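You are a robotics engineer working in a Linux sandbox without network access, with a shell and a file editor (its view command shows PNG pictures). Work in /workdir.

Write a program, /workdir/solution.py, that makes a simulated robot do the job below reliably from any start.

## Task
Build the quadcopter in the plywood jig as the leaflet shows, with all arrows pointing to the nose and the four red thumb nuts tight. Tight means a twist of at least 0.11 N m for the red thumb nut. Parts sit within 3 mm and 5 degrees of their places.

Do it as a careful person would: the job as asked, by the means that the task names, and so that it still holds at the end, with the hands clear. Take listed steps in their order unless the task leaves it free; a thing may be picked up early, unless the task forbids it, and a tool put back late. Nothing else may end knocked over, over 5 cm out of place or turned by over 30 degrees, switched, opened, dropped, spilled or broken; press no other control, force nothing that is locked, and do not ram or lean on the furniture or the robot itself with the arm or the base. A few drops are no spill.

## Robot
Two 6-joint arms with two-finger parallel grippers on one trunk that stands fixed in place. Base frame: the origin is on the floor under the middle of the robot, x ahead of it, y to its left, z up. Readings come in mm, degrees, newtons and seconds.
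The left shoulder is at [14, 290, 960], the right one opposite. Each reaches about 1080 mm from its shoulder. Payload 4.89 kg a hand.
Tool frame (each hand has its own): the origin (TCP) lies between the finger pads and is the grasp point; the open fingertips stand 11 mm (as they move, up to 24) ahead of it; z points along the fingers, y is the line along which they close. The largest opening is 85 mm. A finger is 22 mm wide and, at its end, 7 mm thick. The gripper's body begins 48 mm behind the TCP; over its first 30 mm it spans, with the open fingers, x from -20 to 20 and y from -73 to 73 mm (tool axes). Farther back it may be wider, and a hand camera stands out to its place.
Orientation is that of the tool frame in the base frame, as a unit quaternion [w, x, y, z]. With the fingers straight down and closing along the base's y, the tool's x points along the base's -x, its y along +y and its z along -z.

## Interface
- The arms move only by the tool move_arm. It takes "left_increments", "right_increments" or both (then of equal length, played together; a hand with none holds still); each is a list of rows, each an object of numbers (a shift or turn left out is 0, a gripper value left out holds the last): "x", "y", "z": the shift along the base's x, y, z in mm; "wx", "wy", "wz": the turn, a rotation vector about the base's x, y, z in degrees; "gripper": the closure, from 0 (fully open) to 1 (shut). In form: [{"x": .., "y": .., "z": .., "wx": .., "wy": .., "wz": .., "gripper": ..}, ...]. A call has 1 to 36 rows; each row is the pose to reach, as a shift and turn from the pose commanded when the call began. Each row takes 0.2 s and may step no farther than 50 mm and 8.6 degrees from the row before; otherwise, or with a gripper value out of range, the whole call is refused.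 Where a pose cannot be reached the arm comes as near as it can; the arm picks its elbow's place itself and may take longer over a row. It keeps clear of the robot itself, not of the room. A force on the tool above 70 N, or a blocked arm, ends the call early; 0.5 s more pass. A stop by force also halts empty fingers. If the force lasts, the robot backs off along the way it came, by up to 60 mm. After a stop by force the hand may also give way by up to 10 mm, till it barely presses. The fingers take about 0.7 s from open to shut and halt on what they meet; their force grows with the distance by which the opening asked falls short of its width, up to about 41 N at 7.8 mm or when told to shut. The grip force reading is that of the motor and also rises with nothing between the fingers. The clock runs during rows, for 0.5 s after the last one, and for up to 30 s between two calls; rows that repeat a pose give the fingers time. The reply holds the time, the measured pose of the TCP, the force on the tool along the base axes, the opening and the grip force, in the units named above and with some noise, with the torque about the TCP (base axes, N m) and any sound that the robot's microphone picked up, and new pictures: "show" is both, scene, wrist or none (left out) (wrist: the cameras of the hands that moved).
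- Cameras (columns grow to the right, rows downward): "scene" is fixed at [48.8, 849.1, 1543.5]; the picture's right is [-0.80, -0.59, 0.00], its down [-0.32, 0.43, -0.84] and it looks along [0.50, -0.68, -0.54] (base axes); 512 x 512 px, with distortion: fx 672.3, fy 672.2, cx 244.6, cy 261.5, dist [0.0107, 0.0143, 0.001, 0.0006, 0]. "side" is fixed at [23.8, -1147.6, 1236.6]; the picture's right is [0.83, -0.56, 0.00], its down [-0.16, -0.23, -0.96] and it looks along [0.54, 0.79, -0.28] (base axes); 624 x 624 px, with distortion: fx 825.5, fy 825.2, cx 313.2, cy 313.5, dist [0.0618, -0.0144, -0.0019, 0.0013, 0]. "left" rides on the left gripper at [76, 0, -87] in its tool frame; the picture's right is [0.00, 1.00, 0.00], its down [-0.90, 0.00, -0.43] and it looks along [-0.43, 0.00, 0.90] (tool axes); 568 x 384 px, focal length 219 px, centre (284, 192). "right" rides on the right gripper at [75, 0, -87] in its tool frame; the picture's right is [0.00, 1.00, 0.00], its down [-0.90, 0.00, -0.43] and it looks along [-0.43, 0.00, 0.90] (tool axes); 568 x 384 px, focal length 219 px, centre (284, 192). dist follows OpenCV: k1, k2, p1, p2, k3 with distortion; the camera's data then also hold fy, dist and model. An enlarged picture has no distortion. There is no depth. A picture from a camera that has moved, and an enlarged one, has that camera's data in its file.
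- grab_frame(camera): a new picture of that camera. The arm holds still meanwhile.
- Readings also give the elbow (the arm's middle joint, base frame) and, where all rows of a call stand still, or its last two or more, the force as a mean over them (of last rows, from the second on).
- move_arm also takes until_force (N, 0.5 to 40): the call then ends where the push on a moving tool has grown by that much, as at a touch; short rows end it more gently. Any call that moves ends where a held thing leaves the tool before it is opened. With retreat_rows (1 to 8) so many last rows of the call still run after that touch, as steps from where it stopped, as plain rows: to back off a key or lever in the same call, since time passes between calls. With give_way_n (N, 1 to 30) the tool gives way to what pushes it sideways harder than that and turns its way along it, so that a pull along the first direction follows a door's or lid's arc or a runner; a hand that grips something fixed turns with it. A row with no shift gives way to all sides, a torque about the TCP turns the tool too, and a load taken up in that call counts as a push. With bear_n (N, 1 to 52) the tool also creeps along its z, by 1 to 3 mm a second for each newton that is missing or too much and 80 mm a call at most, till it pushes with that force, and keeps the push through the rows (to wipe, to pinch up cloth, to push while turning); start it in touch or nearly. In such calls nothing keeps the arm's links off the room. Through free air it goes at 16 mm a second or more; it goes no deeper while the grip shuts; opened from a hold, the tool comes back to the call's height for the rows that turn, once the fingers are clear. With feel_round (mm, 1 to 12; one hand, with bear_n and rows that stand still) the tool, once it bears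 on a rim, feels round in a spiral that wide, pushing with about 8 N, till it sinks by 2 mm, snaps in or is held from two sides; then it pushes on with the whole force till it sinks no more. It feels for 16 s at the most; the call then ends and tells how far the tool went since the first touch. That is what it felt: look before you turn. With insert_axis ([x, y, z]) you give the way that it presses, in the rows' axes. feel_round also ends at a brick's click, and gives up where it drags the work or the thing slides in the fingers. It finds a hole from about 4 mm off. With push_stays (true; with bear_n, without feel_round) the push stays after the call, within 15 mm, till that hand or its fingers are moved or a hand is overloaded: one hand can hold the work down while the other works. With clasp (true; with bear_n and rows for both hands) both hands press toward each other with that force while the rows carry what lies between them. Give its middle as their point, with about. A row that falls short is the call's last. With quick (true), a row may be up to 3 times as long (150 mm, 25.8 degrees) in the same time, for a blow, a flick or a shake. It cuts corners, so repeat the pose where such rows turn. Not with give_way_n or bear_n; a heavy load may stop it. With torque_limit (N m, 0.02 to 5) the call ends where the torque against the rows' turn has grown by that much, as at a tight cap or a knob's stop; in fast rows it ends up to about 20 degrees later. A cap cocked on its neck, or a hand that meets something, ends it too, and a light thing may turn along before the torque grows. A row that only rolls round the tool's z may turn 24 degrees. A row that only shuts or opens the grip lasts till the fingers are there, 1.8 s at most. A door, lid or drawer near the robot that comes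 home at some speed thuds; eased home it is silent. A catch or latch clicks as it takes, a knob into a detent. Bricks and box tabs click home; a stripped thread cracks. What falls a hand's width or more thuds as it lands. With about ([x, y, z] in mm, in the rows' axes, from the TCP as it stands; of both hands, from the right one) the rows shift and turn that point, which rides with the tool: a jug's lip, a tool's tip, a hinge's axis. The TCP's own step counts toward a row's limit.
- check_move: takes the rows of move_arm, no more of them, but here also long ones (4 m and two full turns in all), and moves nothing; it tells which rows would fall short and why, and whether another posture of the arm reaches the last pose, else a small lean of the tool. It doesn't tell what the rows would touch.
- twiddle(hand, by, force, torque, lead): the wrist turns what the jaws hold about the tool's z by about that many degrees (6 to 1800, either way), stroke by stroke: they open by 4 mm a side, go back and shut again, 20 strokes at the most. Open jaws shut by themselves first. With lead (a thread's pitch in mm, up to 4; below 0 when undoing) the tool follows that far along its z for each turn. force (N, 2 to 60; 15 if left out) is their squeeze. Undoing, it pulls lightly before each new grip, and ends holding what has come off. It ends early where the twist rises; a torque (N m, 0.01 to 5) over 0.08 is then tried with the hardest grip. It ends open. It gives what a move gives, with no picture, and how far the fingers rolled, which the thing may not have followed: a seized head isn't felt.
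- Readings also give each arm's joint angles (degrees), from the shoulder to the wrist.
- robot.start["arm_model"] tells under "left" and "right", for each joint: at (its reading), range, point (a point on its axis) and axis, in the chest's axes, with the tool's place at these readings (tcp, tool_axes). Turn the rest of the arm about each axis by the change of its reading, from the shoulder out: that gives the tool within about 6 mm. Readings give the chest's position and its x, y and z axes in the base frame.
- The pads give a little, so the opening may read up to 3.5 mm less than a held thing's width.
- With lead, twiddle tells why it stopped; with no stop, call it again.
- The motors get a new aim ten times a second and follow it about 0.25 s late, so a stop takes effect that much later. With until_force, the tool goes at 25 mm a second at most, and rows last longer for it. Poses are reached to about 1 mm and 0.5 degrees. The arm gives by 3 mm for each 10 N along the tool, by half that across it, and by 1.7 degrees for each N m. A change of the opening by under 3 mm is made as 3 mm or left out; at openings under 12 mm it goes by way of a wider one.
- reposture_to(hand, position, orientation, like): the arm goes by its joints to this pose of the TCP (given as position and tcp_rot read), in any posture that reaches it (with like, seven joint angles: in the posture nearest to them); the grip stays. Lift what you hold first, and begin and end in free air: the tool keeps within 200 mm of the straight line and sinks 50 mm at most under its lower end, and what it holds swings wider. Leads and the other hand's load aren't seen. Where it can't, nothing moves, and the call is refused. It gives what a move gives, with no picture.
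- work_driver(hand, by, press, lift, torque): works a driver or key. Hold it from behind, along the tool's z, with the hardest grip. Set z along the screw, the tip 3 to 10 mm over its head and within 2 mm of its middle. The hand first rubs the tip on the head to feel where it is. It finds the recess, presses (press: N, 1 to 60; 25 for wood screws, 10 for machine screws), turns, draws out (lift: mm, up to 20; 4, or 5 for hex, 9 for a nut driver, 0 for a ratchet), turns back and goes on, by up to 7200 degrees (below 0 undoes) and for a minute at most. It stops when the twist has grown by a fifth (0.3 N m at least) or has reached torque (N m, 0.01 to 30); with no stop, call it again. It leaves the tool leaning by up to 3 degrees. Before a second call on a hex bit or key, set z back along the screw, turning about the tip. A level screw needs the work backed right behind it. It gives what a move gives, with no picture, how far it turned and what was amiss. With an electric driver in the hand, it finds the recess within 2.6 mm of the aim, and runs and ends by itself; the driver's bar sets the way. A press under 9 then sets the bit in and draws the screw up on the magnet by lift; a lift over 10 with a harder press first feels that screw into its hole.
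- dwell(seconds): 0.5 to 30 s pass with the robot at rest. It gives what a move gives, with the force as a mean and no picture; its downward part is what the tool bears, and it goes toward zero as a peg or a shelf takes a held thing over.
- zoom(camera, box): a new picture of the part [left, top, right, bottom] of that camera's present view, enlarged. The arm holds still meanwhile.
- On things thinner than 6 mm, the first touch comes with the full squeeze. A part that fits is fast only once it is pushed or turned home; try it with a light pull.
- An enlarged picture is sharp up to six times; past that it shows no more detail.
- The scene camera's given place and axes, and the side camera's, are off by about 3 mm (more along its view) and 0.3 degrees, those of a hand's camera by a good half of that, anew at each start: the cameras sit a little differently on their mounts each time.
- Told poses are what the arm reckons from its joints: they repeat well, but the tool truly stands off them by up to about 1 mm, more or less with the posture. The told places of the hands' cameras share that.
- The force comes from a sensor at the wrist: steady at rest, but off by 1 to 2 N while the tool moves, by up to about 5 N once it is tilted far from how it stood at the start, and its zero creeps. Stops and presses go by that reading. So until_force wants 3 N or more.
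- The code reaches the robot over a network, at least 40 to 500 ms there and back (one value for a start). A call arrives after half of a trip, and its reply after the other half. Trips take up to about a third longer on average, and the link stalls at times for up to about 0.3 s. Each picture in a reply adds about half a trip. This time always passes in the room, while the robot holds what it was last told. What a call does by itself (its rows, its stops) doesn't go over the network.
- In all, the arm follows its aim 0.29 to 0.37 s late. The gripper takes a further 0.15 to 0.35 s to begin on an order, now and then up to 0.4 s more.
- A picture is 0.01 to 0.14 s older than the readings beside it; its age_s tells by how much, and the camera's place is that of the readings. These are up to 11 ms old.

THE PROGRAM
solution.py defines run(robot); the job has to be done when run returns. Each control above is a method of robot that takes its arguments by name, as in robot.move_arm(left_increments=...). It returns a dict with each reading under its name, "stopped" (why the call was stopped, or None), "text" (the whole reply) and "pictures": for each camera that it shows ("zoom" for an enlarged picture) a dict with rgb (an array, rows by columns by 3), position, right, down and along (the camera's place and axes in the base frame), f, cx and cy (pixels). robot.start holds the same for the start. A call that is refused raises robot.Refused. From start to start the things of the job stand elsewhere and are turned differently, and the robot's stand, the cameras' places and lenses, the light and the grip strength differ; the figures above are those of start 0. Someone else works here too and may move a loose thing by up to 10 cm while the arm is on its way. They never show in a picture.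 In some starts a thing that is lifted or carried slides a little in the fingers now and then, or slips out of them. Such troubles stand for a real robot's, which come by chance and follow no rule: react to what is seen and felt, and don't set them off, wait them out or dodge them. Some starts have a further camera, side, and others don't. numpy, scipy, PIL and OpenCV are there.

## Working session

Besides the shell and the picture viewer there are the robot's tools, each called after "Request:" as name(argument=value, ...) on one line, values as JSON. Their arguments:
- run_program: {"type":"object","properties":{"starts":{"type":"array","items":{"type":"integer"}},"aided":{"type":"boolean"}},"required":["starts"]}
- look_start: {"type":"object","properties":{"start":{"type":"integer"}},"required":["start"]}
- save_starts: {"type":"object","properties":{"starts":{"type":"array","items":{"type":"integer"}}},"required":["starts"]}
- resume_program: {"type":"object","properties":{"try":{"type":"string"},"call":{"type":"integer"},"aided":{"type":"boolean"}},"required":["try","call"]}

Start 0 reads:
t: 0.0
left_position: [604.1, 83.3, 1061.9]
left_tcp_rot: [0.0, 0.0, 1.0, 0.0]
left_force: [0.0, 0.0, 0.0]
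left_ft_torque: [0.0, 0.0, 0.0]
left_width: 85.0
left_finger_force: 0.2
left_joint angles: [19.7, 19.0, 0.0, 79.6, 98.5, 90.0, 19.7]
left_elbow: [188.0, 367.1, 1362.1]
right_position: [599.4, -491.8, 1029.6]
right_tcp_rot: [0.0, 0.0, 1.0, 0.0]
right_force: [0.0, 0.0, 0.0]
right_ft_torque: [0.0, 0.0, 0.0]
right_width: 85.0
right_finger_force: 0.0
right_joint angles: [-21.8, 6.9, 0.0, 99.4, 106.3, 90.0, -21.8]
right_elbow: [110.1, -433.1, 1381.9]
chest position: [-0.1, 0.0, 960.0]
chest axes: [[1.0, 0.0, 0.0], [0.0, 1.0, 0.0], [0.0, 0.0, 1.0]]
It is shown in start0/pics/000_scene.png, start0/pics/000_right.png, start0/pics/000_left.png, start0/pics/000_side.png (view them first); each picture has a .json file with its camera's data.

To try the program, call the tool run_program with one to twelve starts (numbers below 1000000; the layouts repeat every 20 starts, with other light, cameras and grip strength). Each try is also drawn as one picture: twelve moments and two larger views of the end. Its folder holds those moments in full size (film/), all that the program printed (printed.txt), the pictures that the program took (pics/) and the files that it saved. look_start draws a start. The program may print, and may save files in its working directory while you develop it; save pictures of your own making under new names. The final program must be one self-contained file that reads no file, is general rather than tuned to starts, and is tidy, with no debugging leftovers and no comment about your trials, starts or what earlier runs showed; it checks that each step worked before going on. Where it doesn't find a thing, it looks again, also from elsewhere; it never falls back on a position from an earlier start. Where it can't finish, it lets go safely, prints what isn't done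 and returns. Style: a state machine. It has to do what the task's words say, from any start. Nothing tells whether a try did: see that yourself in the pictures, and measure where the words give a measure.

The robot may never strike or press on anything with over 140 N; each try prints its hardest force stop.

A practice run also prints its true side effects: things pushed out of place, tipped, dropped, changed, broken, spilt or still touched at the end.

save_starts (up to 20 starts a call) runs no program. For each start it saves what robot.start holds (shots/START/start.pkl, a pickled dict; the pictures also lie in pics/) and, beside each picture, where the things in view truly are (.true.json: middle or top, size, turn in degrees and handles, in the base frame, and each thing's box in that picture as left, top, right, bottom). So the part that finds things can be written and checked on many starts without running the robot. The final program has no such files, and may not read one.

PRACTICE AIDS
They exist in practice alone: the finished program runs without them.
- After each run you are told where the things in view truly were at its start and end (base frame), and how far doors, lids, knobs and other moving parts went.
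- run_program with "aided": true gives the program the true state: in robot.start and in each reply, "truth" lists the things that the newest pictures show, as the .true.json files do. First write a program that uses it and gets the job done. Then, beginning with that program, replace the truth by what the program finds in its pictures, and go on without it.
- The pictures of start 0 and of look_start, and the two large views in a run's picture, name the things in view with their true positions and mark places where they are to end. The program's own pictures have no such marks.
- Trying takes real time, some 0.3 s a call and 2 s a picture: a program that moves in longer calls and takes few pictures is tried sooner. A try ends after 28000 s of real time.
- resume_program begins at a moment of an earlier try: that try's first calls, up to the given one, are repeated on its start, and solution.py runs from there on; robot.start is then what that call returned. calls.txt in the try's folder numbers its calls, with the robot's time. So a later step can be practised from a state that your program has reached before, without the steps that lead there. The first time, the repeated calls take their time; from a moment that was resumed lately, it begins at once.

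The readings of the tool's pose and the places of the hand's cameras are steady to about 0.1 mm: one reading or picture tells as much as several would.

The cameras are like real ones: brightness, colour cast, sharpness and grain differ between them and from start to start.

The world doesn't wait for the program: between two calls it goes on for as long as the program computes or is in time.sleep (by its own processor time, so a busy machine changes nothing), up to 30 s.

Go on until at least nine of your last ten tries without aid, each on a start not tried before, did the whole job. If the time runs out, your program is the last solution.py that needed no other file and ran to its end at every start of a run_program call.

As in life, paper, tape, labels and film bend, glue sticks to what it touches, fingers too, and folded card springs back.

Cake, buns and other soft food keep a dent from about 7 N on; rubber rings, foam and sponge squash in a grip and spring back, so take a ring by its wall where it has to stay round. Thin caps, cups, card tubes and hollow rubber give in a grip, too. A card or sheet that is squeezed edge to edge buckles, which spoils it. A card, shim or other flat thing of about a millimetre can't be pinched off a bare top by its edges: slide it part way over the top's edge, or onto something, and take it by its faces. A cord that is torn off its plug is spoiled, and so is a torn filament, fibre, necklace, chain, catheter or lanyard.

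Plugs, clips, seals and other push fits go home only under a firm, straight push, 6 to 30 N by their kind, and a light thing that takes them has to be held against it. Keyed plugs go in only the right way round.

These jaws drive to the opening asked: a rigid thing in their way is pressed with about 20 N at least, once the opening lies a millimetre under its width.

```bash
cd /workdir; ls -laR . | head -100; cat start0/pics/*.json; nproc; free -g; python3 -c "import numpy, scipy, cv2, PIL; print(numpy.__version__, scipy.__version__, cv2.__version__, PIL.__version__)"; python3 --version
```

```text
.:
total 16
drwxr-xr-x  4 agent agent 4096 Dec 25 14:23 .
drwxr-xr-x 22 root  root  4096 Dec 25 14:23 ..
drwxr-xr-x  2 agent agent 4096 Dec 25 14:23 pics
drwxr-xr-x  3 agent agent 4096 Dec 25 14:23 start0

./pics:
total 8
drwxr-xr-x 2 agent agent 4096 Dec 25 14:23 .
drwxr-xr-x 4 agent agent 4096 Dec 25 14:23 ..

./start0:
total 12
drwxr-xr-x 3 agent agent 4096 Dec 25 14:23 .
drwxr-xr-x 4 agent agent 4096 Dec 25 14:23 ..
drwxr-xr-x 2 agent agent 4096 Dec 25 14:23 pics

./start0/pics:
total 1512
drwxr-xr-x 2 agent agent   4096 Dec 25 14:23 .
drwxr-xr-x 3 agent agent   4096 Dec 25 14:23 ..
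-rw-r--r-- 1 agent agent    188 Jan  1  1970 000_left.json
-rw-r--r-- 1 agent agent 308931 Jan  1  1970 000_left.png
-rw-r--r-- 1 agent agent    192 Jan  1  1970 000_right.json
-rw-r--r-- 1 agent agent 277385 Jan  1  1970 000_right.png
-rw-r--r-- 1 agent agent    270 Jan  1  1970 000_scene.json
-rw-r--r-- 1 agent agent 420483 Jan  1  1970 000_scene.png
-rw-r--r-- 1 agent agent    276 Jan  1  1970 000_side.json
-rw-r--r-- 1 agent agent 508350 Jan  1  1970 000_side.png
{"position": [528.8, 83.0, 1149.1], "right": [0.0007, 1.0, 0.0006], "down": [0.903, -0.001, 0.4297], "along": [0.4297, 0.0002, -0.903], "f": 219.4, "cx": 284.0, "cy": 192.0, "age_s": 0.04}{"position": [523.5, -492.6, 1116.5], "right": [0.0013, 1.0, 0.0006], "down": [0.9029, -0.0014, 0.4299], "along": [0.4299, -0.0, -0.9029], "f": 219.4, "cx": 284.0, "cy": 192.0, "age_s": 0.031}{"position": [48.8, 849.1, 1543.5], "right": [-0.8041, -0.5945, 0.0], "down": [-0.32, 0.4327, -0.8428], "along": [0.5011, -0.6777, -0.5382], "f": 672.3, "cx": 244.6, "cy": 261.5, "fy": 672.2, "dist": [0.0107, 0.0143, 0.001, 0.0006, 0], "model": "radial", "age_s": 0.084}{"position": [23.8, -1147.6, 1236.6], "right": [0.8267, -0.5627, 0.0], "down": [-0.1594, -0.2341, -0.9591], "along": [0.5396, 0.7928, -0.2832], "f": 825.5, "cx": 313.2, "cy": 313.5, "fy": 825.2, "dist": [0.0618, -0.0144, -0.0019, 0.0013, 0], "model": "radial", "age_s": 0.082}2
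               total        used        free      shared  buff/cache   available
Mem:               3           0           3           0           0           3
Swap:              0           0           0
2.3.5 1.16.1 4.12.0 12.3.0
Python 3.13.15
```

View /workdir/start0/pics/000_scene.png

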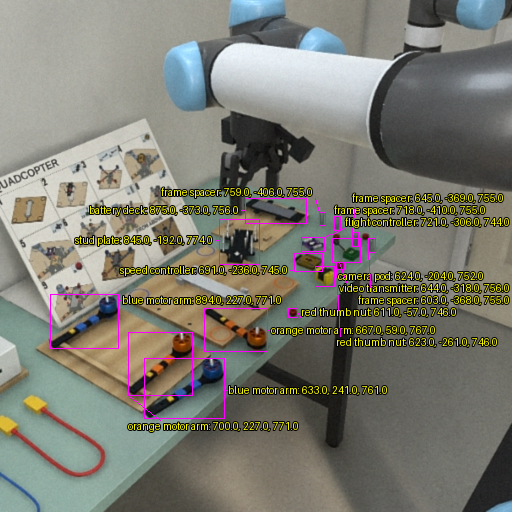

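View /workdir/start0/pics/000_right.png

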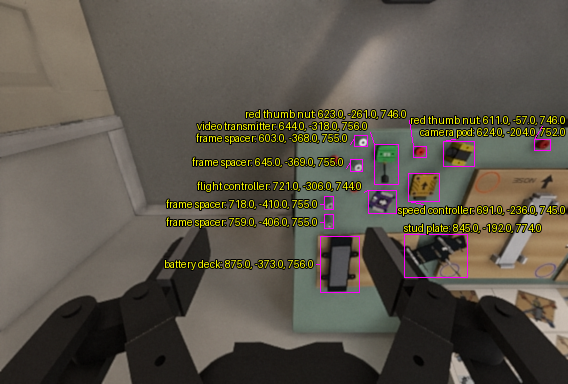

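View /workdir/start0/pics/000_left.png

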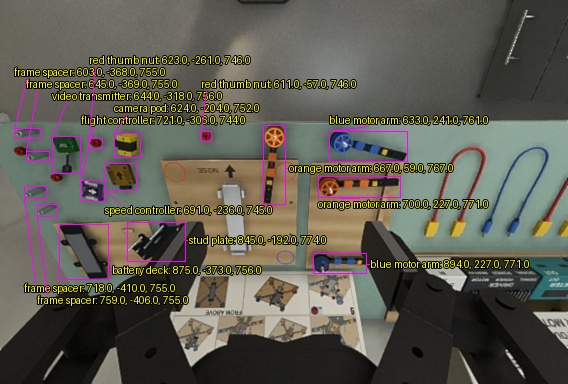

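View /workdir/start0/pics/000_side.png

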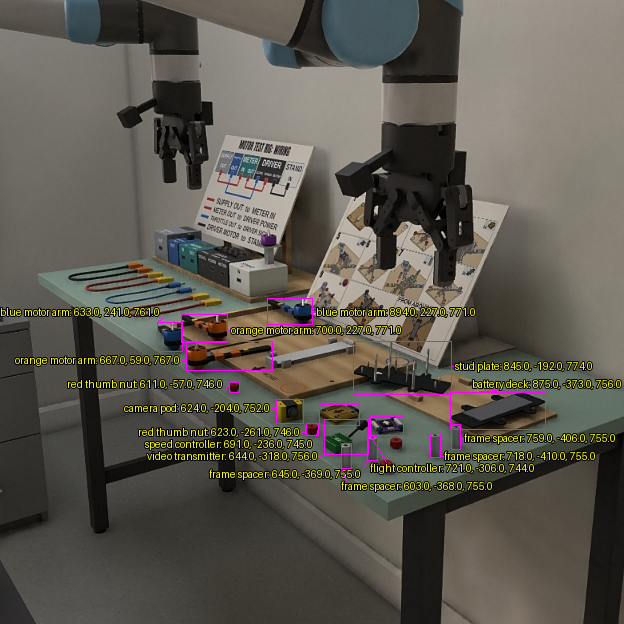

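Request:
save_starts(starts=[0,1,2,3,4,5,6,7,8,9,10,11,12,13,14,15,16,17,18,19])

```text
shots/0: start.pkl, pics/000_scene.true.json, pics/000_right.true.json, pics/000_left.true.json, pics/000_side.true.json
shots/1: start.pkl, pics/000_scene.true.json, pics/000_right.true.json, pics/000_left.true.json, pics/000_side.true.json
shots/2: start.pkl, pics/000_scene.true.json, pics/000_right.true.json, pics/000_left.true.json, pics/000_side.true.json
shots/3: start.pkl, pics/000_scene.true.json, pics/000_right.true.json, pics/000_left.true.json, pics/000_side.true.json
shots/4: start.pkl, pics/000_scene.true.json, pics/000_right.true.json, pics/000_left.true.json, pics/000_side.true.json
shots/5: start.pkl, pics/000_scene.true.json, pics/000_right.true.json, pics/000_left.true.json, pics/000_side.true.json
shots/6: start.pkl, pics/000_scene.true.json, pics/000_right.true.json, pics/000_left.true.json, pics/000_side.true.json
shots/7: start.pkl, pics/000_scene.true.json, pics/000_right.true.json, pics/000_left.true.json, pics/000_side.true.json
shots/8: start.pkl, pics/000_scene.true.json, pics/000_right.true.json, pics/000_left.true.json, pics/000_side.true.json
shots/9: start.pkl, pics/000_scene.true.json, pics/000_right.true.json, pics/000_left.true.json, pics/000_side.true.json
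shots/10: start.pkl, pics/000_scene.true.json, pics/000_right.true.json, pics/000_left.true.json, pics/000_side.true.json
shots/11: start.pkl, pics/000_scene.true.json, pics/000_right.true.json, pics/000_left.true.json, pics/000_side.true.json
shots/12: start.pkl, pics/000_scene.true.json, pics/000_right.true.json, pics/000_left.true.json, pics/000_side.true.json
shots/13: start.pkl, pics/000_scene.true.json, pics/000_right.true.json, pics/000_left.true.json, pics/000_side.true.json
shots/14: start.pkl, pics/000_scene.true.json, pics/000_right.true.json, pics/000_left.true.json, pics/000_side.true.json
shots/15: start.pkl, pics/000_scene.true.json, pics/000_right.true.json, pics/000_left.true.json, pics/000_side.true.json
shots/16: start.pkl, pics/000_scene.true.json, pics/000_right.true.json, pics/000_left.true.json, pics/000_side.true.json
shots/17: start.pkl, pics/000_scene.true.json, pics/000_right.true.json, pics/000_left.true.json, pics/000_side.true.json
shots/18: start.pkl, pics/000_scene.true.json, pics/000_right.true.json, pics/000_left.true.json, pics/000_side.true.json
shots/19: start.pkl, pics/000_scene.true.json, pics/000_right.true.json, pics/000_left.true.json, pics/000_side.true.json
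```

Request:
look_start(start=1)

```text
t: 0.0
left_position: [659.9, 312.3, 1058.8]
left_tcp_rot: [0.0, 0.0, 1.0, 0.0]
left_force: [0.0, 0.0, 0.0]
left_ft_torque: [0.0, 0.0, 0.0]
left_width: 85.1
left_finger_force: 0.1
left_joint angles: [-2.5, 14.8, 0.0, 85.5, 100.3, 90.0, -2.5]
left_elbow: [169.0, 417.9, 1370.9]
right_position: [555.8, -332.1, 1072.4]
right_tcp_rot: [0.001, 0.0, 1.0, 0.0]
right_force: [0.0, 0.0, 0.0]
right_ft_torque: [0.0, 0.0, 0.0]
right_width: 85.1
right_finger_force: 0.0
right_joint angles: [-5.4, -0.1, 0.0, 100.4, 100.4, 90.0, -5.3]
right_elbow: [60.0, -413.1, 1385.1]
chest position: [0.2, -0.1, 960.0]
chest axes: [[1.0, 0.0, 0.0], [0.0, 1.0, 0.0], [0.0, 0.0, 1.0]]
pictures: runs/002_start1/pics/000_scene.png, runs/002_start1/pics/000_right.png, runs/002_start1/pics/000_left.png, runs/002_start1/pics/000_side.png
```

```bash
cd /workdir; ls shots/0 shots/0/pics; cat shots/0/pics/000_left.true.json; echo; python3 -c "
import pickle
s=pickle.load(open('shots/0/start.pkl','rb'))
for k,v in s.items():
    if k=='pictures':
        for c,p in v.items(): print(c,{a:(b.shape if hasattr(b,'shape') and a=='rgb' else b) for a,b in p.items()})
    else: print(k,repr(v))
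"
```

```text
shots/0:
pics
start.pkl

shots/0/pics:
000_left.json
000_left.png
000_left.true.json
000_right.json
000_right.png
000_right.true.json
000_scene.json
000_scene.png
000_scene.true.json
000_side.json
000_side.png
000_side.true.json
{"time_s": 0.0, "things": [{"name": "stud plate", "centre": [845.0, -192.0, 774.0], "size": [80.0, 156.0, 49.0], "yaw": -151.0, "tilt": 3, "foot_top_z": [746.0, 803.0], "box": [127, 222, 185, 261]}, {"name": "orange motor arm", "centre": [700.0, 227.0, 771.0], "size": [153.0, 34.0, 51.0], "yaw": -88.0, "tilt": 0, "foot_top_z": [746.0, 797.0], "box": [318, 176, 400, 197]}, {"name": "orange motor arm", "centre": [667.0, 59.0, 767.0], "size": [153.0, 34.0, 51.0], "yaw": 172.0, "tilt": 1, "foot_top_z": [740.0, 794.0], "box": [263, 125, 285, 204]}, {"name": "blue motor arm", "centre": [633.0, 241.0, 761.0], "size": [153.0, 34.0, 51.0], "yaw": -104.0, "tilt": 5, "foot_top_z": [729.0, 793.0], "box": [329, 131, 407, 161]}, {"name": "blue motor arm", "centre": [894.0, 227.0, 771.0], "size": [153.0, 34.0, 51.0], "yaw": -92.0, "tilt": 0, "foot_top_z": [746.0, 797.0], "box": [313, 253, 366, 273]}, {"name": "battery deck", "centre": [875.0, -373.0, 756.0], "size": [80.0, 156.0, 5.0], "yaw": -88.0, "tilt": 0, "foot_top_z": [754.0, 759.0], "box": [59, 224, 108, 279]}, {"name": "speed controller", "centre": [691.0, -236.0, 745.0], "size": [43.0, 53.0, 11.0], "yaw": -89.0, "tilt": 0, "foot_top_z": [740.0, 751.0], "box": [105, 163, 136, 190]}, {"name": "flight controller", "centre": [721.0, -306.0, 744.0], "size": [39.0, 39.0, 9.0], "yaw": 162.0, "tilt": 0, "foot_top_z": [740.0, 749.0], "box": [81, 180, 105, 201]}, {"name": "camera pod", "centre": [624.0, -204.0, 752.0], "size": [35.0, 33.0, 25.0], "yaw": -12.0, "tilt": 0, "foot_top_z": [740.0, 765.0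], "box": [114, 133, 140, 157]}, {"name": "video transmitter", "centre": [644.0, -318.0, 756.0], "size": [32.0, 63.0, 31.0], "yaw": -90.0, "tilt": 0, "foot_top_z": [740.0, 771.0], "box": [52, 136, 80, 173]}, {"name": "frame spacer", "centre": [718.0, -410.0, 755.0], "size": [12.0, 12.0, 30.0], "yaw": 69.0, "tilt": 0, "foot_top_z": [740.0, 770.0], "box": [24, 186, 46, 198]}, {"name": "frame spacer", "centre": [645.0, -369.0, 755.0], "size": [12.0, 12.0, 30.0], "yaw": -53.0, "tilt": 0, "foot_top_z": [740.0, 770.0], "box": [26, 151, 49, 161]}, {"name": "frame spacer", "centre": [759.0, -406.0, 755.0], "size": [12.0, 12.0, 30.0], "yaw": -166.0, "tilt": 0, "foot_top_z": [740.0, 770.0], "box": [37, 204, 57, 216]}, {"name": "frame spacer", "centre": [603.0, -368.0, 755.0], "size": [12.0, 12.0, 30.0], "yaw": -63.0, "tilt": 0, "foot_top_z": [740.0, 770.0], "box": [14, 128, 40, 138]}, {"name": "red thumb nut", "centre": [611.0, -57.0, 746.0], "size": [16.0, 16.0, 12.0], "yaw": -90.0, "tilt": 0, "foot_top_z": [740.0, 752.0], "box": [201, 131, 211, 141]}, {"name": "red thumb nut", "centre": [623.0, -261.0, 746.0], "size": [16.0, 16.0, 12.0], "yaw": -68.0, "tilt": 0, "foot_top_z": [740.0, 752.0], "box": [89, 138, 102, 148]}]}
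stopped None
text 't: 0.0\nleft_position: [604.1, 83.3, 1061.9]\nleft_tcp_rot: [0.0, 0.0, 1.0, 0.0]\nleft_force: [0.0, 0.0, 0.0]\nleft_ft_torque: [0.0, 0.0, 0.0]\nleft_width: 85.0\nleft_finger_force: 0.2\nleft_joint angles: [19.7, 19.0, 0.0, 79.6, 98.5, 90.0, 19.7]\nleft_elbow: [188.0, 367.1, 1362.1]\nright_position: [599.4, -491.8, 1029.6]\nright_tcp_rot: [0.0, 0.0, 1.0, 0.0]\nright_force: [0.0, 0.0, 0.0]\nright_ft_torque: [0.0, 0.0, 0.0]\nright_width: 85.0\nright_finger_force: 0.0\nright_joint angles: [-21.8, 6.9, 0.0, 99.4, 106.3, 90.0, -21.8]\nright_elbow: [110.1, -433.1, 1381.9]\nchest position: [-0.1, 0.0, 960.0]\nchest axes: [[1.0, 0.0, 0.0], [0.0, 1.0, 0.0], [0.0, 0.0, 1.0]]'
t 0.0
left_position [604.1, 83.3, 1061.9]
left_tcp_rot [0.0, 0.0, 1.0, 0.0]
left_force [0.0, 0.0, 0.0]
left_ft_torque [0.0, 0.0, 0.0]
left_width 85.0
left_finger_force 0.2
left_joint angles [19.7, 19.0, 0.0, 79.6, 98.5, 90.0, 19.7]
left_elbow [188.0, 367.1, 1362.1]
right_position [599.4, -491.8, 1029.6]
right_tcp_rot [0.0, 0.0, 1.0, 0.0]
right_force [0.0, 0.0, 0.0]
right_ft_torque [0.0, 0.0, 0.0]
right_width 85.0
right_finger_force 0.0
right_joint angles [-21.8, 6.9, 0.0, 99.4, 106.3, 90.0, -21.8]
right_elbow [110.1, -433.1, 1381.9]
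chest position [-0.1, 0.0, 960.0]
chest axes [[1.0, 0.0, 0.0], [0.0, 1.0, 0.0], [0.0, 0.0, 1.0]]
scene {'position': array([  48.8,  849.1, 1543.5]), 'right': array([-0.8041, -0.5945,  0.    ]), 'down': array([-0.32  ,  0.4327, -0.8428]), 'along': array([ 0.5011, -0.6777, -0.5382]), 'f': 672.3, 'cx': 244.6, 'cy': 261.5, 'fy': 672.2, 'dist': array([0.0107, 0.0143, 0.001 , 0.0006, 0.    ]), 'model': 'radial', 'age_s': 0.084, 'rgb': (512, 512, 3)}
right {'position': array([ 523.5, -492.6, 1116.5]), 'right': array([1.3e-03, 1.0e+00, 6.0e-04]), 'down': array([ 0.9029, -0.0014,  0.4299]), 'along': array([ 0.4299, -0.    , -0.9029]), 'f': 219.4, 'cx': 284.0, 'cy': 192.0, 'age_s': 0.031, 'rgb': (384, 568, 3)}
left {'position': array([ 528.8,   83. , 1149.1]), 'right': array([7.e-04, 1.e+00, 6.e-04]), 'down': array([ 0.903 , -0.001 ,  0.4297]), 'along': array([ 4.297e-01,  2.000e-04, -9.030e-01]), 'f': 219.4, 'cx': 284.0, 'cy': 192.0, 'age_s': 0.04, 'rgb': (384, 568, 3)}
side {'position': array([   23.8, -1147.6,  1236.6]), 'right': array([ 0.8267, -0.5627,  0.    ]), 'down': array([-0.1594, -0.2341, -0.9591]), 'along': array([ 0.5396,  0.7928, -0.2832]), 'f': 825.5, 'cx': 313.2, 'cy': 313.5, 'fy': 825.2, 'dist': array([ 0.0618, -0.0144, -0.0019,  0.0013,  0.    ]), 'model': 'radial', 'age_s': 0.082, 'rgb': (624, 624, 3)}
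arm_model {'left': {'at': [19.67, 18.95, 0.0, 79.55, 98.5, 90.01, 19.67], 'range': [[-170.0, 170.0], [-95.0, 112.0], [0.0, 0.0], [2.0, 164.0], [-66.0, 273.0], [-170.0, 170.0], [-175.0, 175.0]], 'point': [[60.0, 420.0, 0.0], [13.6, 290.0, 0.0], [13.6, 290.0, 0.0], [187.6, 367.0, 402.0], [552.7, 236.5, 344.0], [509.9, 116.9, 344.0], [604.1, 83.2, 244.0]], 'axis': [[0.0, 0.0, -1.0], [0.3366, 0.9417, 0.0], [0.0, 0.0, 0.0], [0.3366, 0.9417, 0.0], [-0.3366, -0.9417, 0.0], [0.9417, -0.3366, -0.0001], [0.0, -0.0002, 1.0]], 'slides': [False, False, False, False, False, False, False], 'tcp': [604.1, 83.3, 101.9], 'tool_axes': [[-1.0, -0.0001, 0.0], [-0.0001, 1.0, 0.0002], [0.0, 0.0002, -1.0]]}, 'right': {'at': [-21.84, 6.91, 0.0, 99.42, 106.35, 90.0, -21.82], 'range': [[-170.0, 170.0], [-95.0, 112.0], [0.0, 0.0], [2.0, 164.0], [-66.0, 273.0], [-170.0, 170.0], [-175.0, 175.0]], 'point': [[60.0, -420.0, 0.0], [111.4, -291.9, 0.0], [111.4, -291.9, 0.0], [110.1, -432.5, 421.9], [459.3, -572.5, 311.6], [506.5, -454.6, 311.6], [599.4, -491.8, 211.7]], 'axis': [[0.0, 0.0, 1.0], [0.3721, 0.9282, 0.0], [0.0, 0.0, 0.0], [0.3721, 0.9282, 0.0], [-0.3721, -0.9282, 0.0], [-0.9282, 0.3721, -0.0002], [0.0002, 0.0, -1.0]], 'slides': [False, False, False, False, False, False, False], 'tcp': [599.4, -491.8, 69.6], 'tool_axes': [[-1.0, 0.0005, -0.0002], [0.0005, 1.0, 0.0], [0.0002, 0.0, -1.0]]}}
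```

View /workdir/runs/002_start1/pics/000_scene.png

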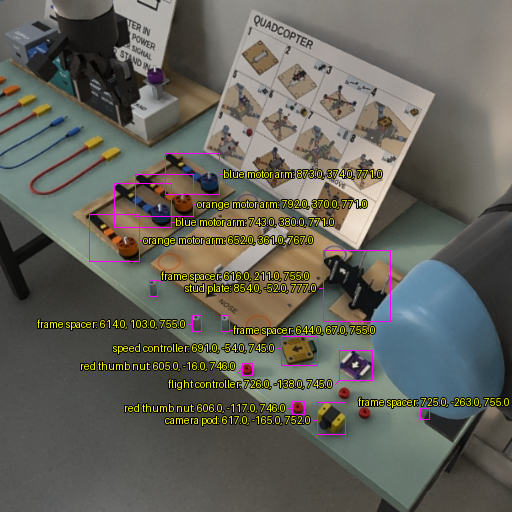

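View /workdir/runs/002_start1/pics/000_left.png

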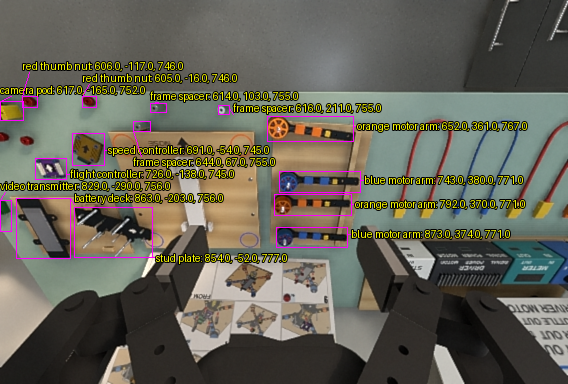

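```bash
cd /workdir; cat > truth_list.py <<'E'
import json,glob,pickle,sys
def truth(s):
    T={}
    for f in glob.glob(f'shots/{s}/pics/*.true.json'):
        for t in json.load(open(f))['things']:
            T[(t['name'],tuple(t['centre']))]=t
    return [T[k] for k in sorted(T)]
if __name__=='__main__':
  for s in range(20):
    st=pickle.load(open(f'shots/{s}/start.pkl','rb'))
    print('== start',s,st['left_position'],st['right_position'],list(st['pictures']), st['pictures']['left']['f'], st['pictures']['right']['f'])
    for t in truth(s):
        print('   ',t['name'][:14].ljust(14),[int(c) for c in t['centre']],int(t['yaw']),t['tilt'],t['foot_top_z'], {k:v for k,v in t.items() if k not in('name','centre','size','yaw','tilt','foot_top_z','box')} or '')
E
python3 truth_list.py | head -230
```

```text
== start 0 [604.1, 83.3, 1061.9] [599.4, -491.8, 1029.6] ['scene', 'right', 'left', 'side'] 219.4 219.4
    battery deck   [875, -373, 756] -88 0 [754.0, 759.0] 
    blue motor arm [633, 241, 761] -104 5 [729.0, 793.0] 
    blue motor arm [894, 227, 771] -92 0 [746.0, 797.0] 
    camera pod     [624, -204, 752] -12 0 [740.0, 765.0] 
    flight control [721, -306, 744] 162 0 [740.0, 749.0] 
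    frame spacer   [603, -368, 755] -63 0 [740.0, 770.0] 
    frame spacer   [645, -369, 755] -53 0 [740.0, 770.0] 
    frame spacer   [718, -410, 755] 69 0 [740.0, 770.0] 
    frame spacer   [759, -406, 755] -166 0 [740.0, 770.0] 
    orange motor a [667, 59, 767] 172 1 [740.0, 794.0] 
    orange motor a [700, 227, 771] -88 0 [746.0, 797.0] 
    red thumb nut  [611, -57, 746] -90 0 [740.0, 752.0] 
    red thumb nut  [623, -261, 746] -68 0 [740.0, 752.0] 
    speed controll [691, -236, 745] -89 0 [740.0, 751.0] 
    stud plate     [845, -192, 774] -151 3 [746.0, 803.0] 
    video transmit [644, -318, 756] -90 0 [740.0, 771.0] 
== start 1 [659.9, 312.3, 1058.8] [555.8, -332.1, 1072.4] ['scene', 'right', 'left', 'side'] 219.4 219.4
    battery deck   [863, -203, 756] -90 0 [754.0, 759.0] 
    blue motor arm [743, 380, 771] -92 0 [746.0, 797.0] 
    blue motor arm [873, 374, 771] -95 0 [746.0, 797.0] 
    camera pod     [617, -165, 752] -90 0 [740.0, 765.0] 
    flight control [726, -138, 745] -90 0 [740.0, 749.0] 
    frame spacer   [614, 103, 755] 128 0 [740.0, 770.0] 
    frame spacer   [616, 211, 755] -14 0 [740.0, 770.0] 
    frame spacer   [644, 67, 755] 115 0 [740.0, 770.0] 
    frame spacer   [725, -263, 755] -166 0 [740.0, 770.0] 
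    orange motor a [652, 361, 767] -99 5 [735.0, 799.0] 
    orange motor a [792, 370, 771] -91 0 [746.0, 797.0] 
    red thumb nut  [605, -16, 746] -101 0 [740.0, 752.0] 
    red thumb nut  [606, -117, 746] -172 0 [740.0, 752.0] 
    speed controll [691, -54, 745] -123 0 [740.0, 751.0] 
    stud plate     [854, -52, 777] 162 8 [745.0, 809.0] 
    video transmit [829, -290, 756] -97 0 [740.0, 771.0] 
== start 2 [635.6, 338.6, 997.9] [617.0, -272.2, 1049.6] ['scene', 'right', 'left', 'side'] 219.4 219.4
    battery deck   [863, -203, 756] -90 0 [754.0, 759.0] 
    blue motor arm [820, 351, 767] -76 5 [735.0, 799.0] 
    blue motor arm [894, 377, 771] -92 0 [746.0, 797.0] 
    camera pod     [739, -148, 752] 37 0 [740.0, 765.0] 
    flight control [678, -282, 744] 110 0 [740.0, 749.0] 
    frame spacer   [628, 91, 755] -97 0 [740.0, 770.0] 
    frame spacer   [644, 212, 755] 15 0 [740.0, 770.0] 
    frame spacer   [655, -120, 755] -53 0 [740.0, 770.0] 
    frame spacer   [833, -281, 755] 171 0 [740.0, 770.0] 
    orange motor a [619, 335, 761] -71 5 [729.0, 793.0] 
    orange motor a [700, 377, 771] -88 0 [746.0, 797.0] 
    red thumb nut  [623, 142, 746] -27 0 [740.0, 752.0] 
    red thumb nut  [663, -53, 746] -57 0 [740.0, 752.0] 
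    speed controll [727, -71, 745] -74 0 [740.0, 751.0] 
    stud plate     [777, 27, 776] 142 0 [752.0, 801.0] 
    video transmit [643, -197, 756] -45 0 [740.0, 771.0] 
== start 3 [643.5, 252.9, 1019.7] [603.5, -317.5, 1040.5] ['scene', 'right', 'left', 'side'] 219.4 219.4
    battery deck   [863, -203, 756] -90 0 [754.0, 759.0] 
    blue motor arm [765, 377, 771] -89 0 [746.0, 797.0] 
    blue motor arm [894, 377, 771] -92 0 [746.0, 797.0] 
    camera pod     [665, -275, 752] 139 0 [740.0, 765.0] 
    flight control [628, 176, 744] 0 0 [740.0, 749.0] 
    frame spacer   [603, -35, 755] -114 0 [740.0, 770.0] 
    frame spacer   [607, 14, 755] 86 0 [740.0, 770.0] 
    frame spacer   [616, -130, 755] 165 0 [740.0, 770.0] 
    frame spacer   [627, 124, 755] -119 0 [740.0, 770.0] 
    orange motor a [659, 386, 764] -45 7 [729.0, 800.0] 
    orange motor a [829, 377, 771] -91 0 [746.0, 797.0] 
    red thumb nut  [603, -182, 746] -10 0 [740.0, 752.0] 
    red thumb nut  [828, -288, 746] -128 0 [740.0, 752.0] 
    speed controll [740, -52, 745] -90 0 [740.0, 751.0] 
    stud plate     [782, -26, 776] -33 1 [750.0, 802.0] 
    video transmit [741, -258, 756] -90 0 [740.0, 771.0] 
== start 4 [556.7, 65.6, 1082.7] [599.4, -326.9, 1067.2] ['scene', 'right', 'left', 'side'] 219.4 219.4
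    battery deck   [898, -343, 756] -83 0 [754.0, 759.0] 
    blue motor arm [718, 256, 771] -93 0 [746.0, 797.0] 
    blue motor arm [848, 248, 771] -96 0 [746.0, 797.0] 
    camera pod     [658, -453, 752] 91 0 [740.0, 765.0] 
    flight control [710, -200, 745] -109 0 [740.0, 749.0] 
    frame spacer   [613, -321, 755] 109 0 [740.0, 770.0] 
    frame spacer   [618, 87, 755] 26 0 [740.0, 770.0] 
    frame spacer   [621, -14, 755] 61 0 [740.0, 770.0] 
    frame spacer   [646, -127, 755] 41 0 [740.0, 770.0] 
    orange motor a [621, 303, 764] -63 8 [729.0, 800.0] 
    orange motor a [783, 252, 771] -95 0 [746.0, 797.0] 
    red thumb nut  [635, -181, 746] -178 0 [740.0, 752.0] 
    red thumb nut  [773, -331, 746] 162 0 [740.0, 752.0] 
    speed controll [668, -320, 745] 105 0 [740.0, 751.0] 
    stud plate     [804, -197, 778] 46 1 [752.0, 804.0] 
    video transmit [737, -406, 756] -125 0 [740.0, 771.0] 
== start 5 [534.4, 169.0, 1056.4] [563.1, -336.7, 1034.6] ['scene', 'right', 'left', 'side'] 219.4 219.4
    battery deck   [863, -303, 756] -90 0 [754.0, 759.0] 
    blue motor arm [743, 306, 771] -91 0 [746.0, 797.0] 
    blue motor arm [873, 300, 771] -94 0 [746.0, 797.0] 
    camera pod     [736, -273, 752] 173 0 [740.0, 765.0] 
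    flight control [661, -146, 744] 100 0 [740.0, 749.0] 
    frame spacer   [612, -105, 755] -80 0 [740.0, 770.0] 
    frame spacer   [641, -351, 755] 98 0 [740.0, 770.0] 
    frame spacer   [698, -315, 755] 141 0 [740.0, 770.0] 
    frame spacer   [971, -265, 755] 114 0 [740.0, 770.0] 
    orange motor a [648, 156, 766] -102 2 [740.0, 793.0] 
    orange motor a [807, 303, 771] -93 0 [746.0, 797.0] 
    red thumb nut  [636, -53, 746] -123 0 [740.0, 752.0] 
    red thumb nut  [689, -252, 746] -34 0 [740.0, 752.0] 
    speed controll [741, -146, 745] -93 0 [740.0, 751.0] 
    stud plate     [857, -122, 775] 15 3 [746.0, 805.0] 
    video transmit [785, -385, 756] -85 0 [740.0, 771.0] 
== start 6 [685.5, 256.7, 1033.2] [562.9, -236.1, 1021.3] ['scene', 'right', 'left', 'side'] 219.4 219.4
    battery deck   [541, -109, 756] -137 0 [754.0, 759.0] 
    blue motor arm [696, 388, 761] 37 5 [729.0, 793.0] 
    blue motor arm [969, 270, 771] -137 0 [746.0, 797.0] 
    camera pod     [591, -270, 752] -36 0 [740.0, 765.0] 
    flight control [460, 128, 745] -88 0 [740.0, 749.0] 
    frame spacer   [422, 2, 755] 146 0 [740.0, 770.0] 
    frame spacer   [472, -21, 755] -14 0 [740.0, 770.0] 
    frame spacer   [491, 183, 755] 21 0 [740.0, 770.0] 
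    frame spacer   [524, 135, 755] -134 0 [740.0, 770.0] 
    orange motor a [865, 438, 771] -141 0 [746.0, 797.0] 
    orange motor a [923, 316, 771] -136 0 [746.0, 797.0] 
    red thumb nut  [455, 60, 746] -125 0 [740.0, 752.0] 
    red thumb nut  [487, 20, 746] -136 0 [740.0, 752.0] 
    speed controll [556, 89, 745] -139 0 [740.0, 751.0] 
    stud plate     [659, -60, 778] 48 6 [746.0, 810.0] 
    video transmit [333, 9, 756] 96 0 [740.0, 771.0] 
== start 7 [606.8, 300.8, 1054.5] [645.8, -257.6, 1016.1] ['scene', 'right', 'left', 'side'] 219.4 219.4
    battery deck   [913, -203, 756] -90 0 [754.0, 759.0] 
    blue motor arm [801, 389, 771] -88 0 [746.0, 797.0] 
    blue motor arm [931, 392, 771] -91 0 [746.0, 797.0] 
    camera pod     [662, 51, 752] -64 0 [740.0, 765.0] 
    flight control [682, -269, 744] 1 0 [740.0, 749.0] 
    frame spacer   [682, -47, 755] -152 0 [740.0, 770.0] 
    frame spacer   [781, -52, 755] 62 0 [740.0, 770.0] 
    frame spacer   [806, -133, 755] 119 0 [740.0, 770.0] 
    frame spacer   [897, -276, 755] 1 0 [740.0, 770.0] 
    orange motor a [736, 388, 771] -87 0 [746.0, 797.0] 
    orange motor a [865, 391, 771] -90 0 [746.0, 797.0] 
    red thumb nut  [693, -11, 746] 134 0 [740.0, 752.0] 
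    red thumb nut  [711, -137, 746] 164 0 [740.0, 752.0] 
    speed controll [712, -204, 745] 98 0 [740.0, 751.0] 
    stud plate     [884, 67, 776] -92 0 [752.0, 801.0] 
    video transmit [800, -282, 756] -90 0 [740.0, 771.0] 
== start 8 [645.0, 44.9, 991.2] [536.9, -415.1, 1049.8] ['scene', 'right', 'left', 'side'] 219.4 219.4
    battery deck   [863, -353, 756] -90 0 [754.0, 759.0] 
    blue motor arm [765, 227, 771] -89 0 [746.0, 797.0] 
    blue motor arm [894, 227, 771] -92 0 [746.0, 797.0] 
    camera pod     [675, -422, 752] -90 0 [740.0, 765.0] 
    flight control [681, -330, 745] 87 0 [740.0, 749.0] 
    frame spacer   [618, -234, 755] -29 0 [740.0, 770.0] 
    frame spacer   [631, -144, 755] -24 0 [740.0, 770.0] 
    frame spacer   [755, -350, 755] -92 0 [740.0, 770.0] 
    frame spacer   [907, -436, 755] -9 0 [740.0, 770.0] 
    orange motor a [632, 244, 761] -91 5 [729.0, 793.0] 
    orange motor a [829, 227, 771] -91 0 [746.0, 797.0] 
    red thumb nut  [637, -100, 746] 59 0 [740.0, 752.0] 
    red thumb nut  [731, -392, 746] -155 0 [740.0, 752.0] 
    speed controll [755, -214, 745] -99 0 [740.0, 751.0] 
    stud plate     [741, -215, 776] -79 2 [748.0, 804.0] 
    video transmit [761, -438, 756] -90 0 [740.0, 771.0] 
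== start 9 [532.5, 175.5, 1061.9] [583.6, -273.3, 1027.1] ['scene', 'right', 'left', 'side'] 219.4 219.4
    battery deck   [863, -253, 756] -90 0 [754.0, 759.0] 
    blue motor arm [755, 352, 771] 83 0 [746.0, 797.0] 
    blue motor arm [894, 327, 771] -92 0 [746.0, 797.0] 
    camera pod     [681, -188, 752] 151 0 [740.0, 765.0] 
    flight control [1026, -116, 745] 141 0 [740.0, 749.0] 
    frame spacer   [618, -33, 755] -143 0 [740.0, 770.0] 
    frame spacer   [636, -191, 755] 167 0 [740.0, 770.0] 
    frame spacer   [697, -240, 755] -31 0 [740.0, 770.0] 
    frame spacer   [1043, -189, 755] -57 0 [740.0, 770.0] 
    orange motor a [633, 335, 761] -75 5 [729.0, 793.0] 
    orange motor a [844, 301, 767] -90 5 [735.0, 799.0] 
    red thumb nut  [618, 94, 746] -86 0 [740.0, 752.0] 
    red thumb nut  [633, 177, 746] -89 0 [740.0, 752.0] 
    speed controll [674, -95, 745] -112 0 [740.0, 751.0] 
    stud plate     [800, -92, 778] -152 1 [752.0, 804.0] 
    video transmit [649, -328, 756] -141 0 [740.0, 771.0] 
== start 10 [614.8, 195.6, 994.7] [587.8, -316.0, 995.4] ['scene', 'right', 'left', 'side'] 219.4 219.4
    battery deck   [887, -253, 756] -89 0 [754.0, 759.0] 
    blue motor arm [616, 305, 761] -92 5 [729.0, 793.0] 
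    blue motor arm [894, 327, 771] -92 0 [746.0, 797.0] 
    camera pod     [749, -225, 752] -68 0 [740.0, 765.0] 
    flight control [616, -135, 745] -62 0 [740.0, 749.0] 
    frame spacer   [618, 101, 755] 145 0 [740.0, 770.0] 
    frame spacer   [627, -31, 755] -71 0 [740.0, 770.0] 
    frame spacer   [784, -293, 755] 121 0 [740.0, 770.0] 
    frame spacer   [807, -341, 755] 64 0 [740.0, 770.0] 
    orange motor a [676, 257, 769] 86 2 [741.0, 798.0] 
    orange motor a [829, 327, 771] -91 0 [746.0, 797.0] 
    red thumb nut  [651, -337, 746] -115 0 [740.0, 752.0] 
    red thumb nut  [661, -256, 746] 130 0 [740.0, 752.0] 
    speed controll [710, -134, 745] 144 0 [740.0, 751.0] 
    stud plate     [745, -20, 776] -31 0 [752.0, 801.0] 
    video transmit [725, -301, 756] -74 0 [740.0, 771.0] 
== start 11 [654.0, 311.1, 999.1] [560.7, -228.4, 987.6] ['scene', 'right', 'left', 'side'] 219.4 219.4
    battery deck   [867, -202, 756] -90 0 [754.0, 759.0] 
    blue motor arm [625, 412, 761] -94 5 [729.0, 793.0] 
    blue motor arm [894, 377, 771] -92 0 [746.0, 797.0] 
    camera pod     [711, -140, 752] -151 0 [740.0, 765.0] 
    flight control [988, -160, 745] 92 0 [740.0, 749.0] 
    frame spacer   [622, 111, 755] 26 0 [740.0, 770.0] 
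    frame spacer   [625, 77, 755] -125 0 [740.0, 770.0] 
    frame spacer   [636, -21, 755] -99 0 [740.0, 770.0] 
    frame spacer   [678, -53, 755] 71 0 [740.0, 770.0] 
    orange motor a [700, 327, 769] 82 2 [741.0, 798.0] 
    orange motor a [829, 377, 771] -91 0 [746.0, 797.0] 
    red thumb nut  [622, 228, 746] 64 0 [740.0, 752.0] 
    red thumb nut  [733, -214, 746] -71 0 [740.0, 752.0] 
    speed controll [737, -67, 745] -91 0 [740.0, 751.0] 
    stud plate     [789, -29, 778] -111 1 [752.0, 803.0] 
    video transmit [624, -200, 756] 76 0 [740.0, 771.0] 
== start 12 [518.4, 215.4, 1088.4] [531.7, -273.8, 1001.3] ['scene', 'right', 'left', 'side'] 219.4 219.4
    battery deck   [913, -353, 756] -90 0 [754.0, 759.0] 
    blue motor arm [718, 318, 771] -78 0 [746.0, 797.0] 
    blue motor arm [944, 227, 771] -92 0 [746.0, 797.0] 
    camera pod     [691, -241, 752] 165 0 [740.0, 765.0] 
    flight control [770, -369, 744] -44 0 [740.0, 749.0] 
    frame spacer   [655, -197, 755] -8 0 [740.0, 770.0] 
    frame spacer   [674, -82, 755] -130 0 [740.0, 770.0] 
    frame spacer   [677, -20, 755] -134 0 [740.0, 770.0] 
    frame spacer   [889, -167, 755] -88 0 [740.0, 770.0] 
    orange motor a [699, 101, 767] 101 1 [740.0, 793.0] 
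    orange motor a [879, 227, 771] -91 0 [746.0, 797.0] 
    red thumb nut  [700, -391, 746] 82 0 [740.0, 752.0] 
    red thumb nut  [1098, -217, 746] 172 0 [740.0, 752.0] 
    speed controll [783, -193, 745] -89 0 [740.0, 751.0] 
    stud plate     [913, -237, 778] -90 0 [754.0, 803.0] 
    video transmit [813, -455, 756] 126 0 [740.0, 771.0] 
== start 13 [562.9, 324.7, 1045.6] [593.8, -245.6, 1083.7] ['scene', 'right', 'left', 'side'] 219.4 219.4
    battery deck   [863, -253, 756] -90 0 [754.0, 759.0] 
    blue motor arm [742, 363, 771] -65 0 [746.0, 797.0] 
    blue motor arm [896, 281, 769] 87 2 [741.0, 798.0] 
    camera pod     [752, -360, 752] 44 0 [740.0, 765.0] 
    flight control [1000, -135, 744] 174 0 [740.0, 749.0] 
    frame spacer   [618, 90, 755] 178 0 [740.0, 770.0] 
    frame spacer   [627, -336, 755] 110 0 [740.0, 770.0] 
    frame spacer   [630, -178, 755] 150 0 [740.0, 770.0] Exception ignored on flushing sys.stdout:
BrokenPipeError: [Errno 32] Broken pipe
```

```bash
cd /workdir; mkdir -p v; python3 -c "
import pickle,numpy as np
from PIL import Image
for g in range(2):
  ims=[]
  for s in range(g*10,g*10+10):
    st=pickle.load(open(f'shots/{s}/start.pkl','rb'))
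    im=np.array(Image.fromarray(st['pictures']['scene']['rgb']).resize((400,400)))
    ims.append(im)
  Image.fromarray(np.vstack([np.hstack(ims[:5]),np.hstack(ims[5:])])).save(f'v/scenes{g}.png')
"
```

```text
(no output)
```

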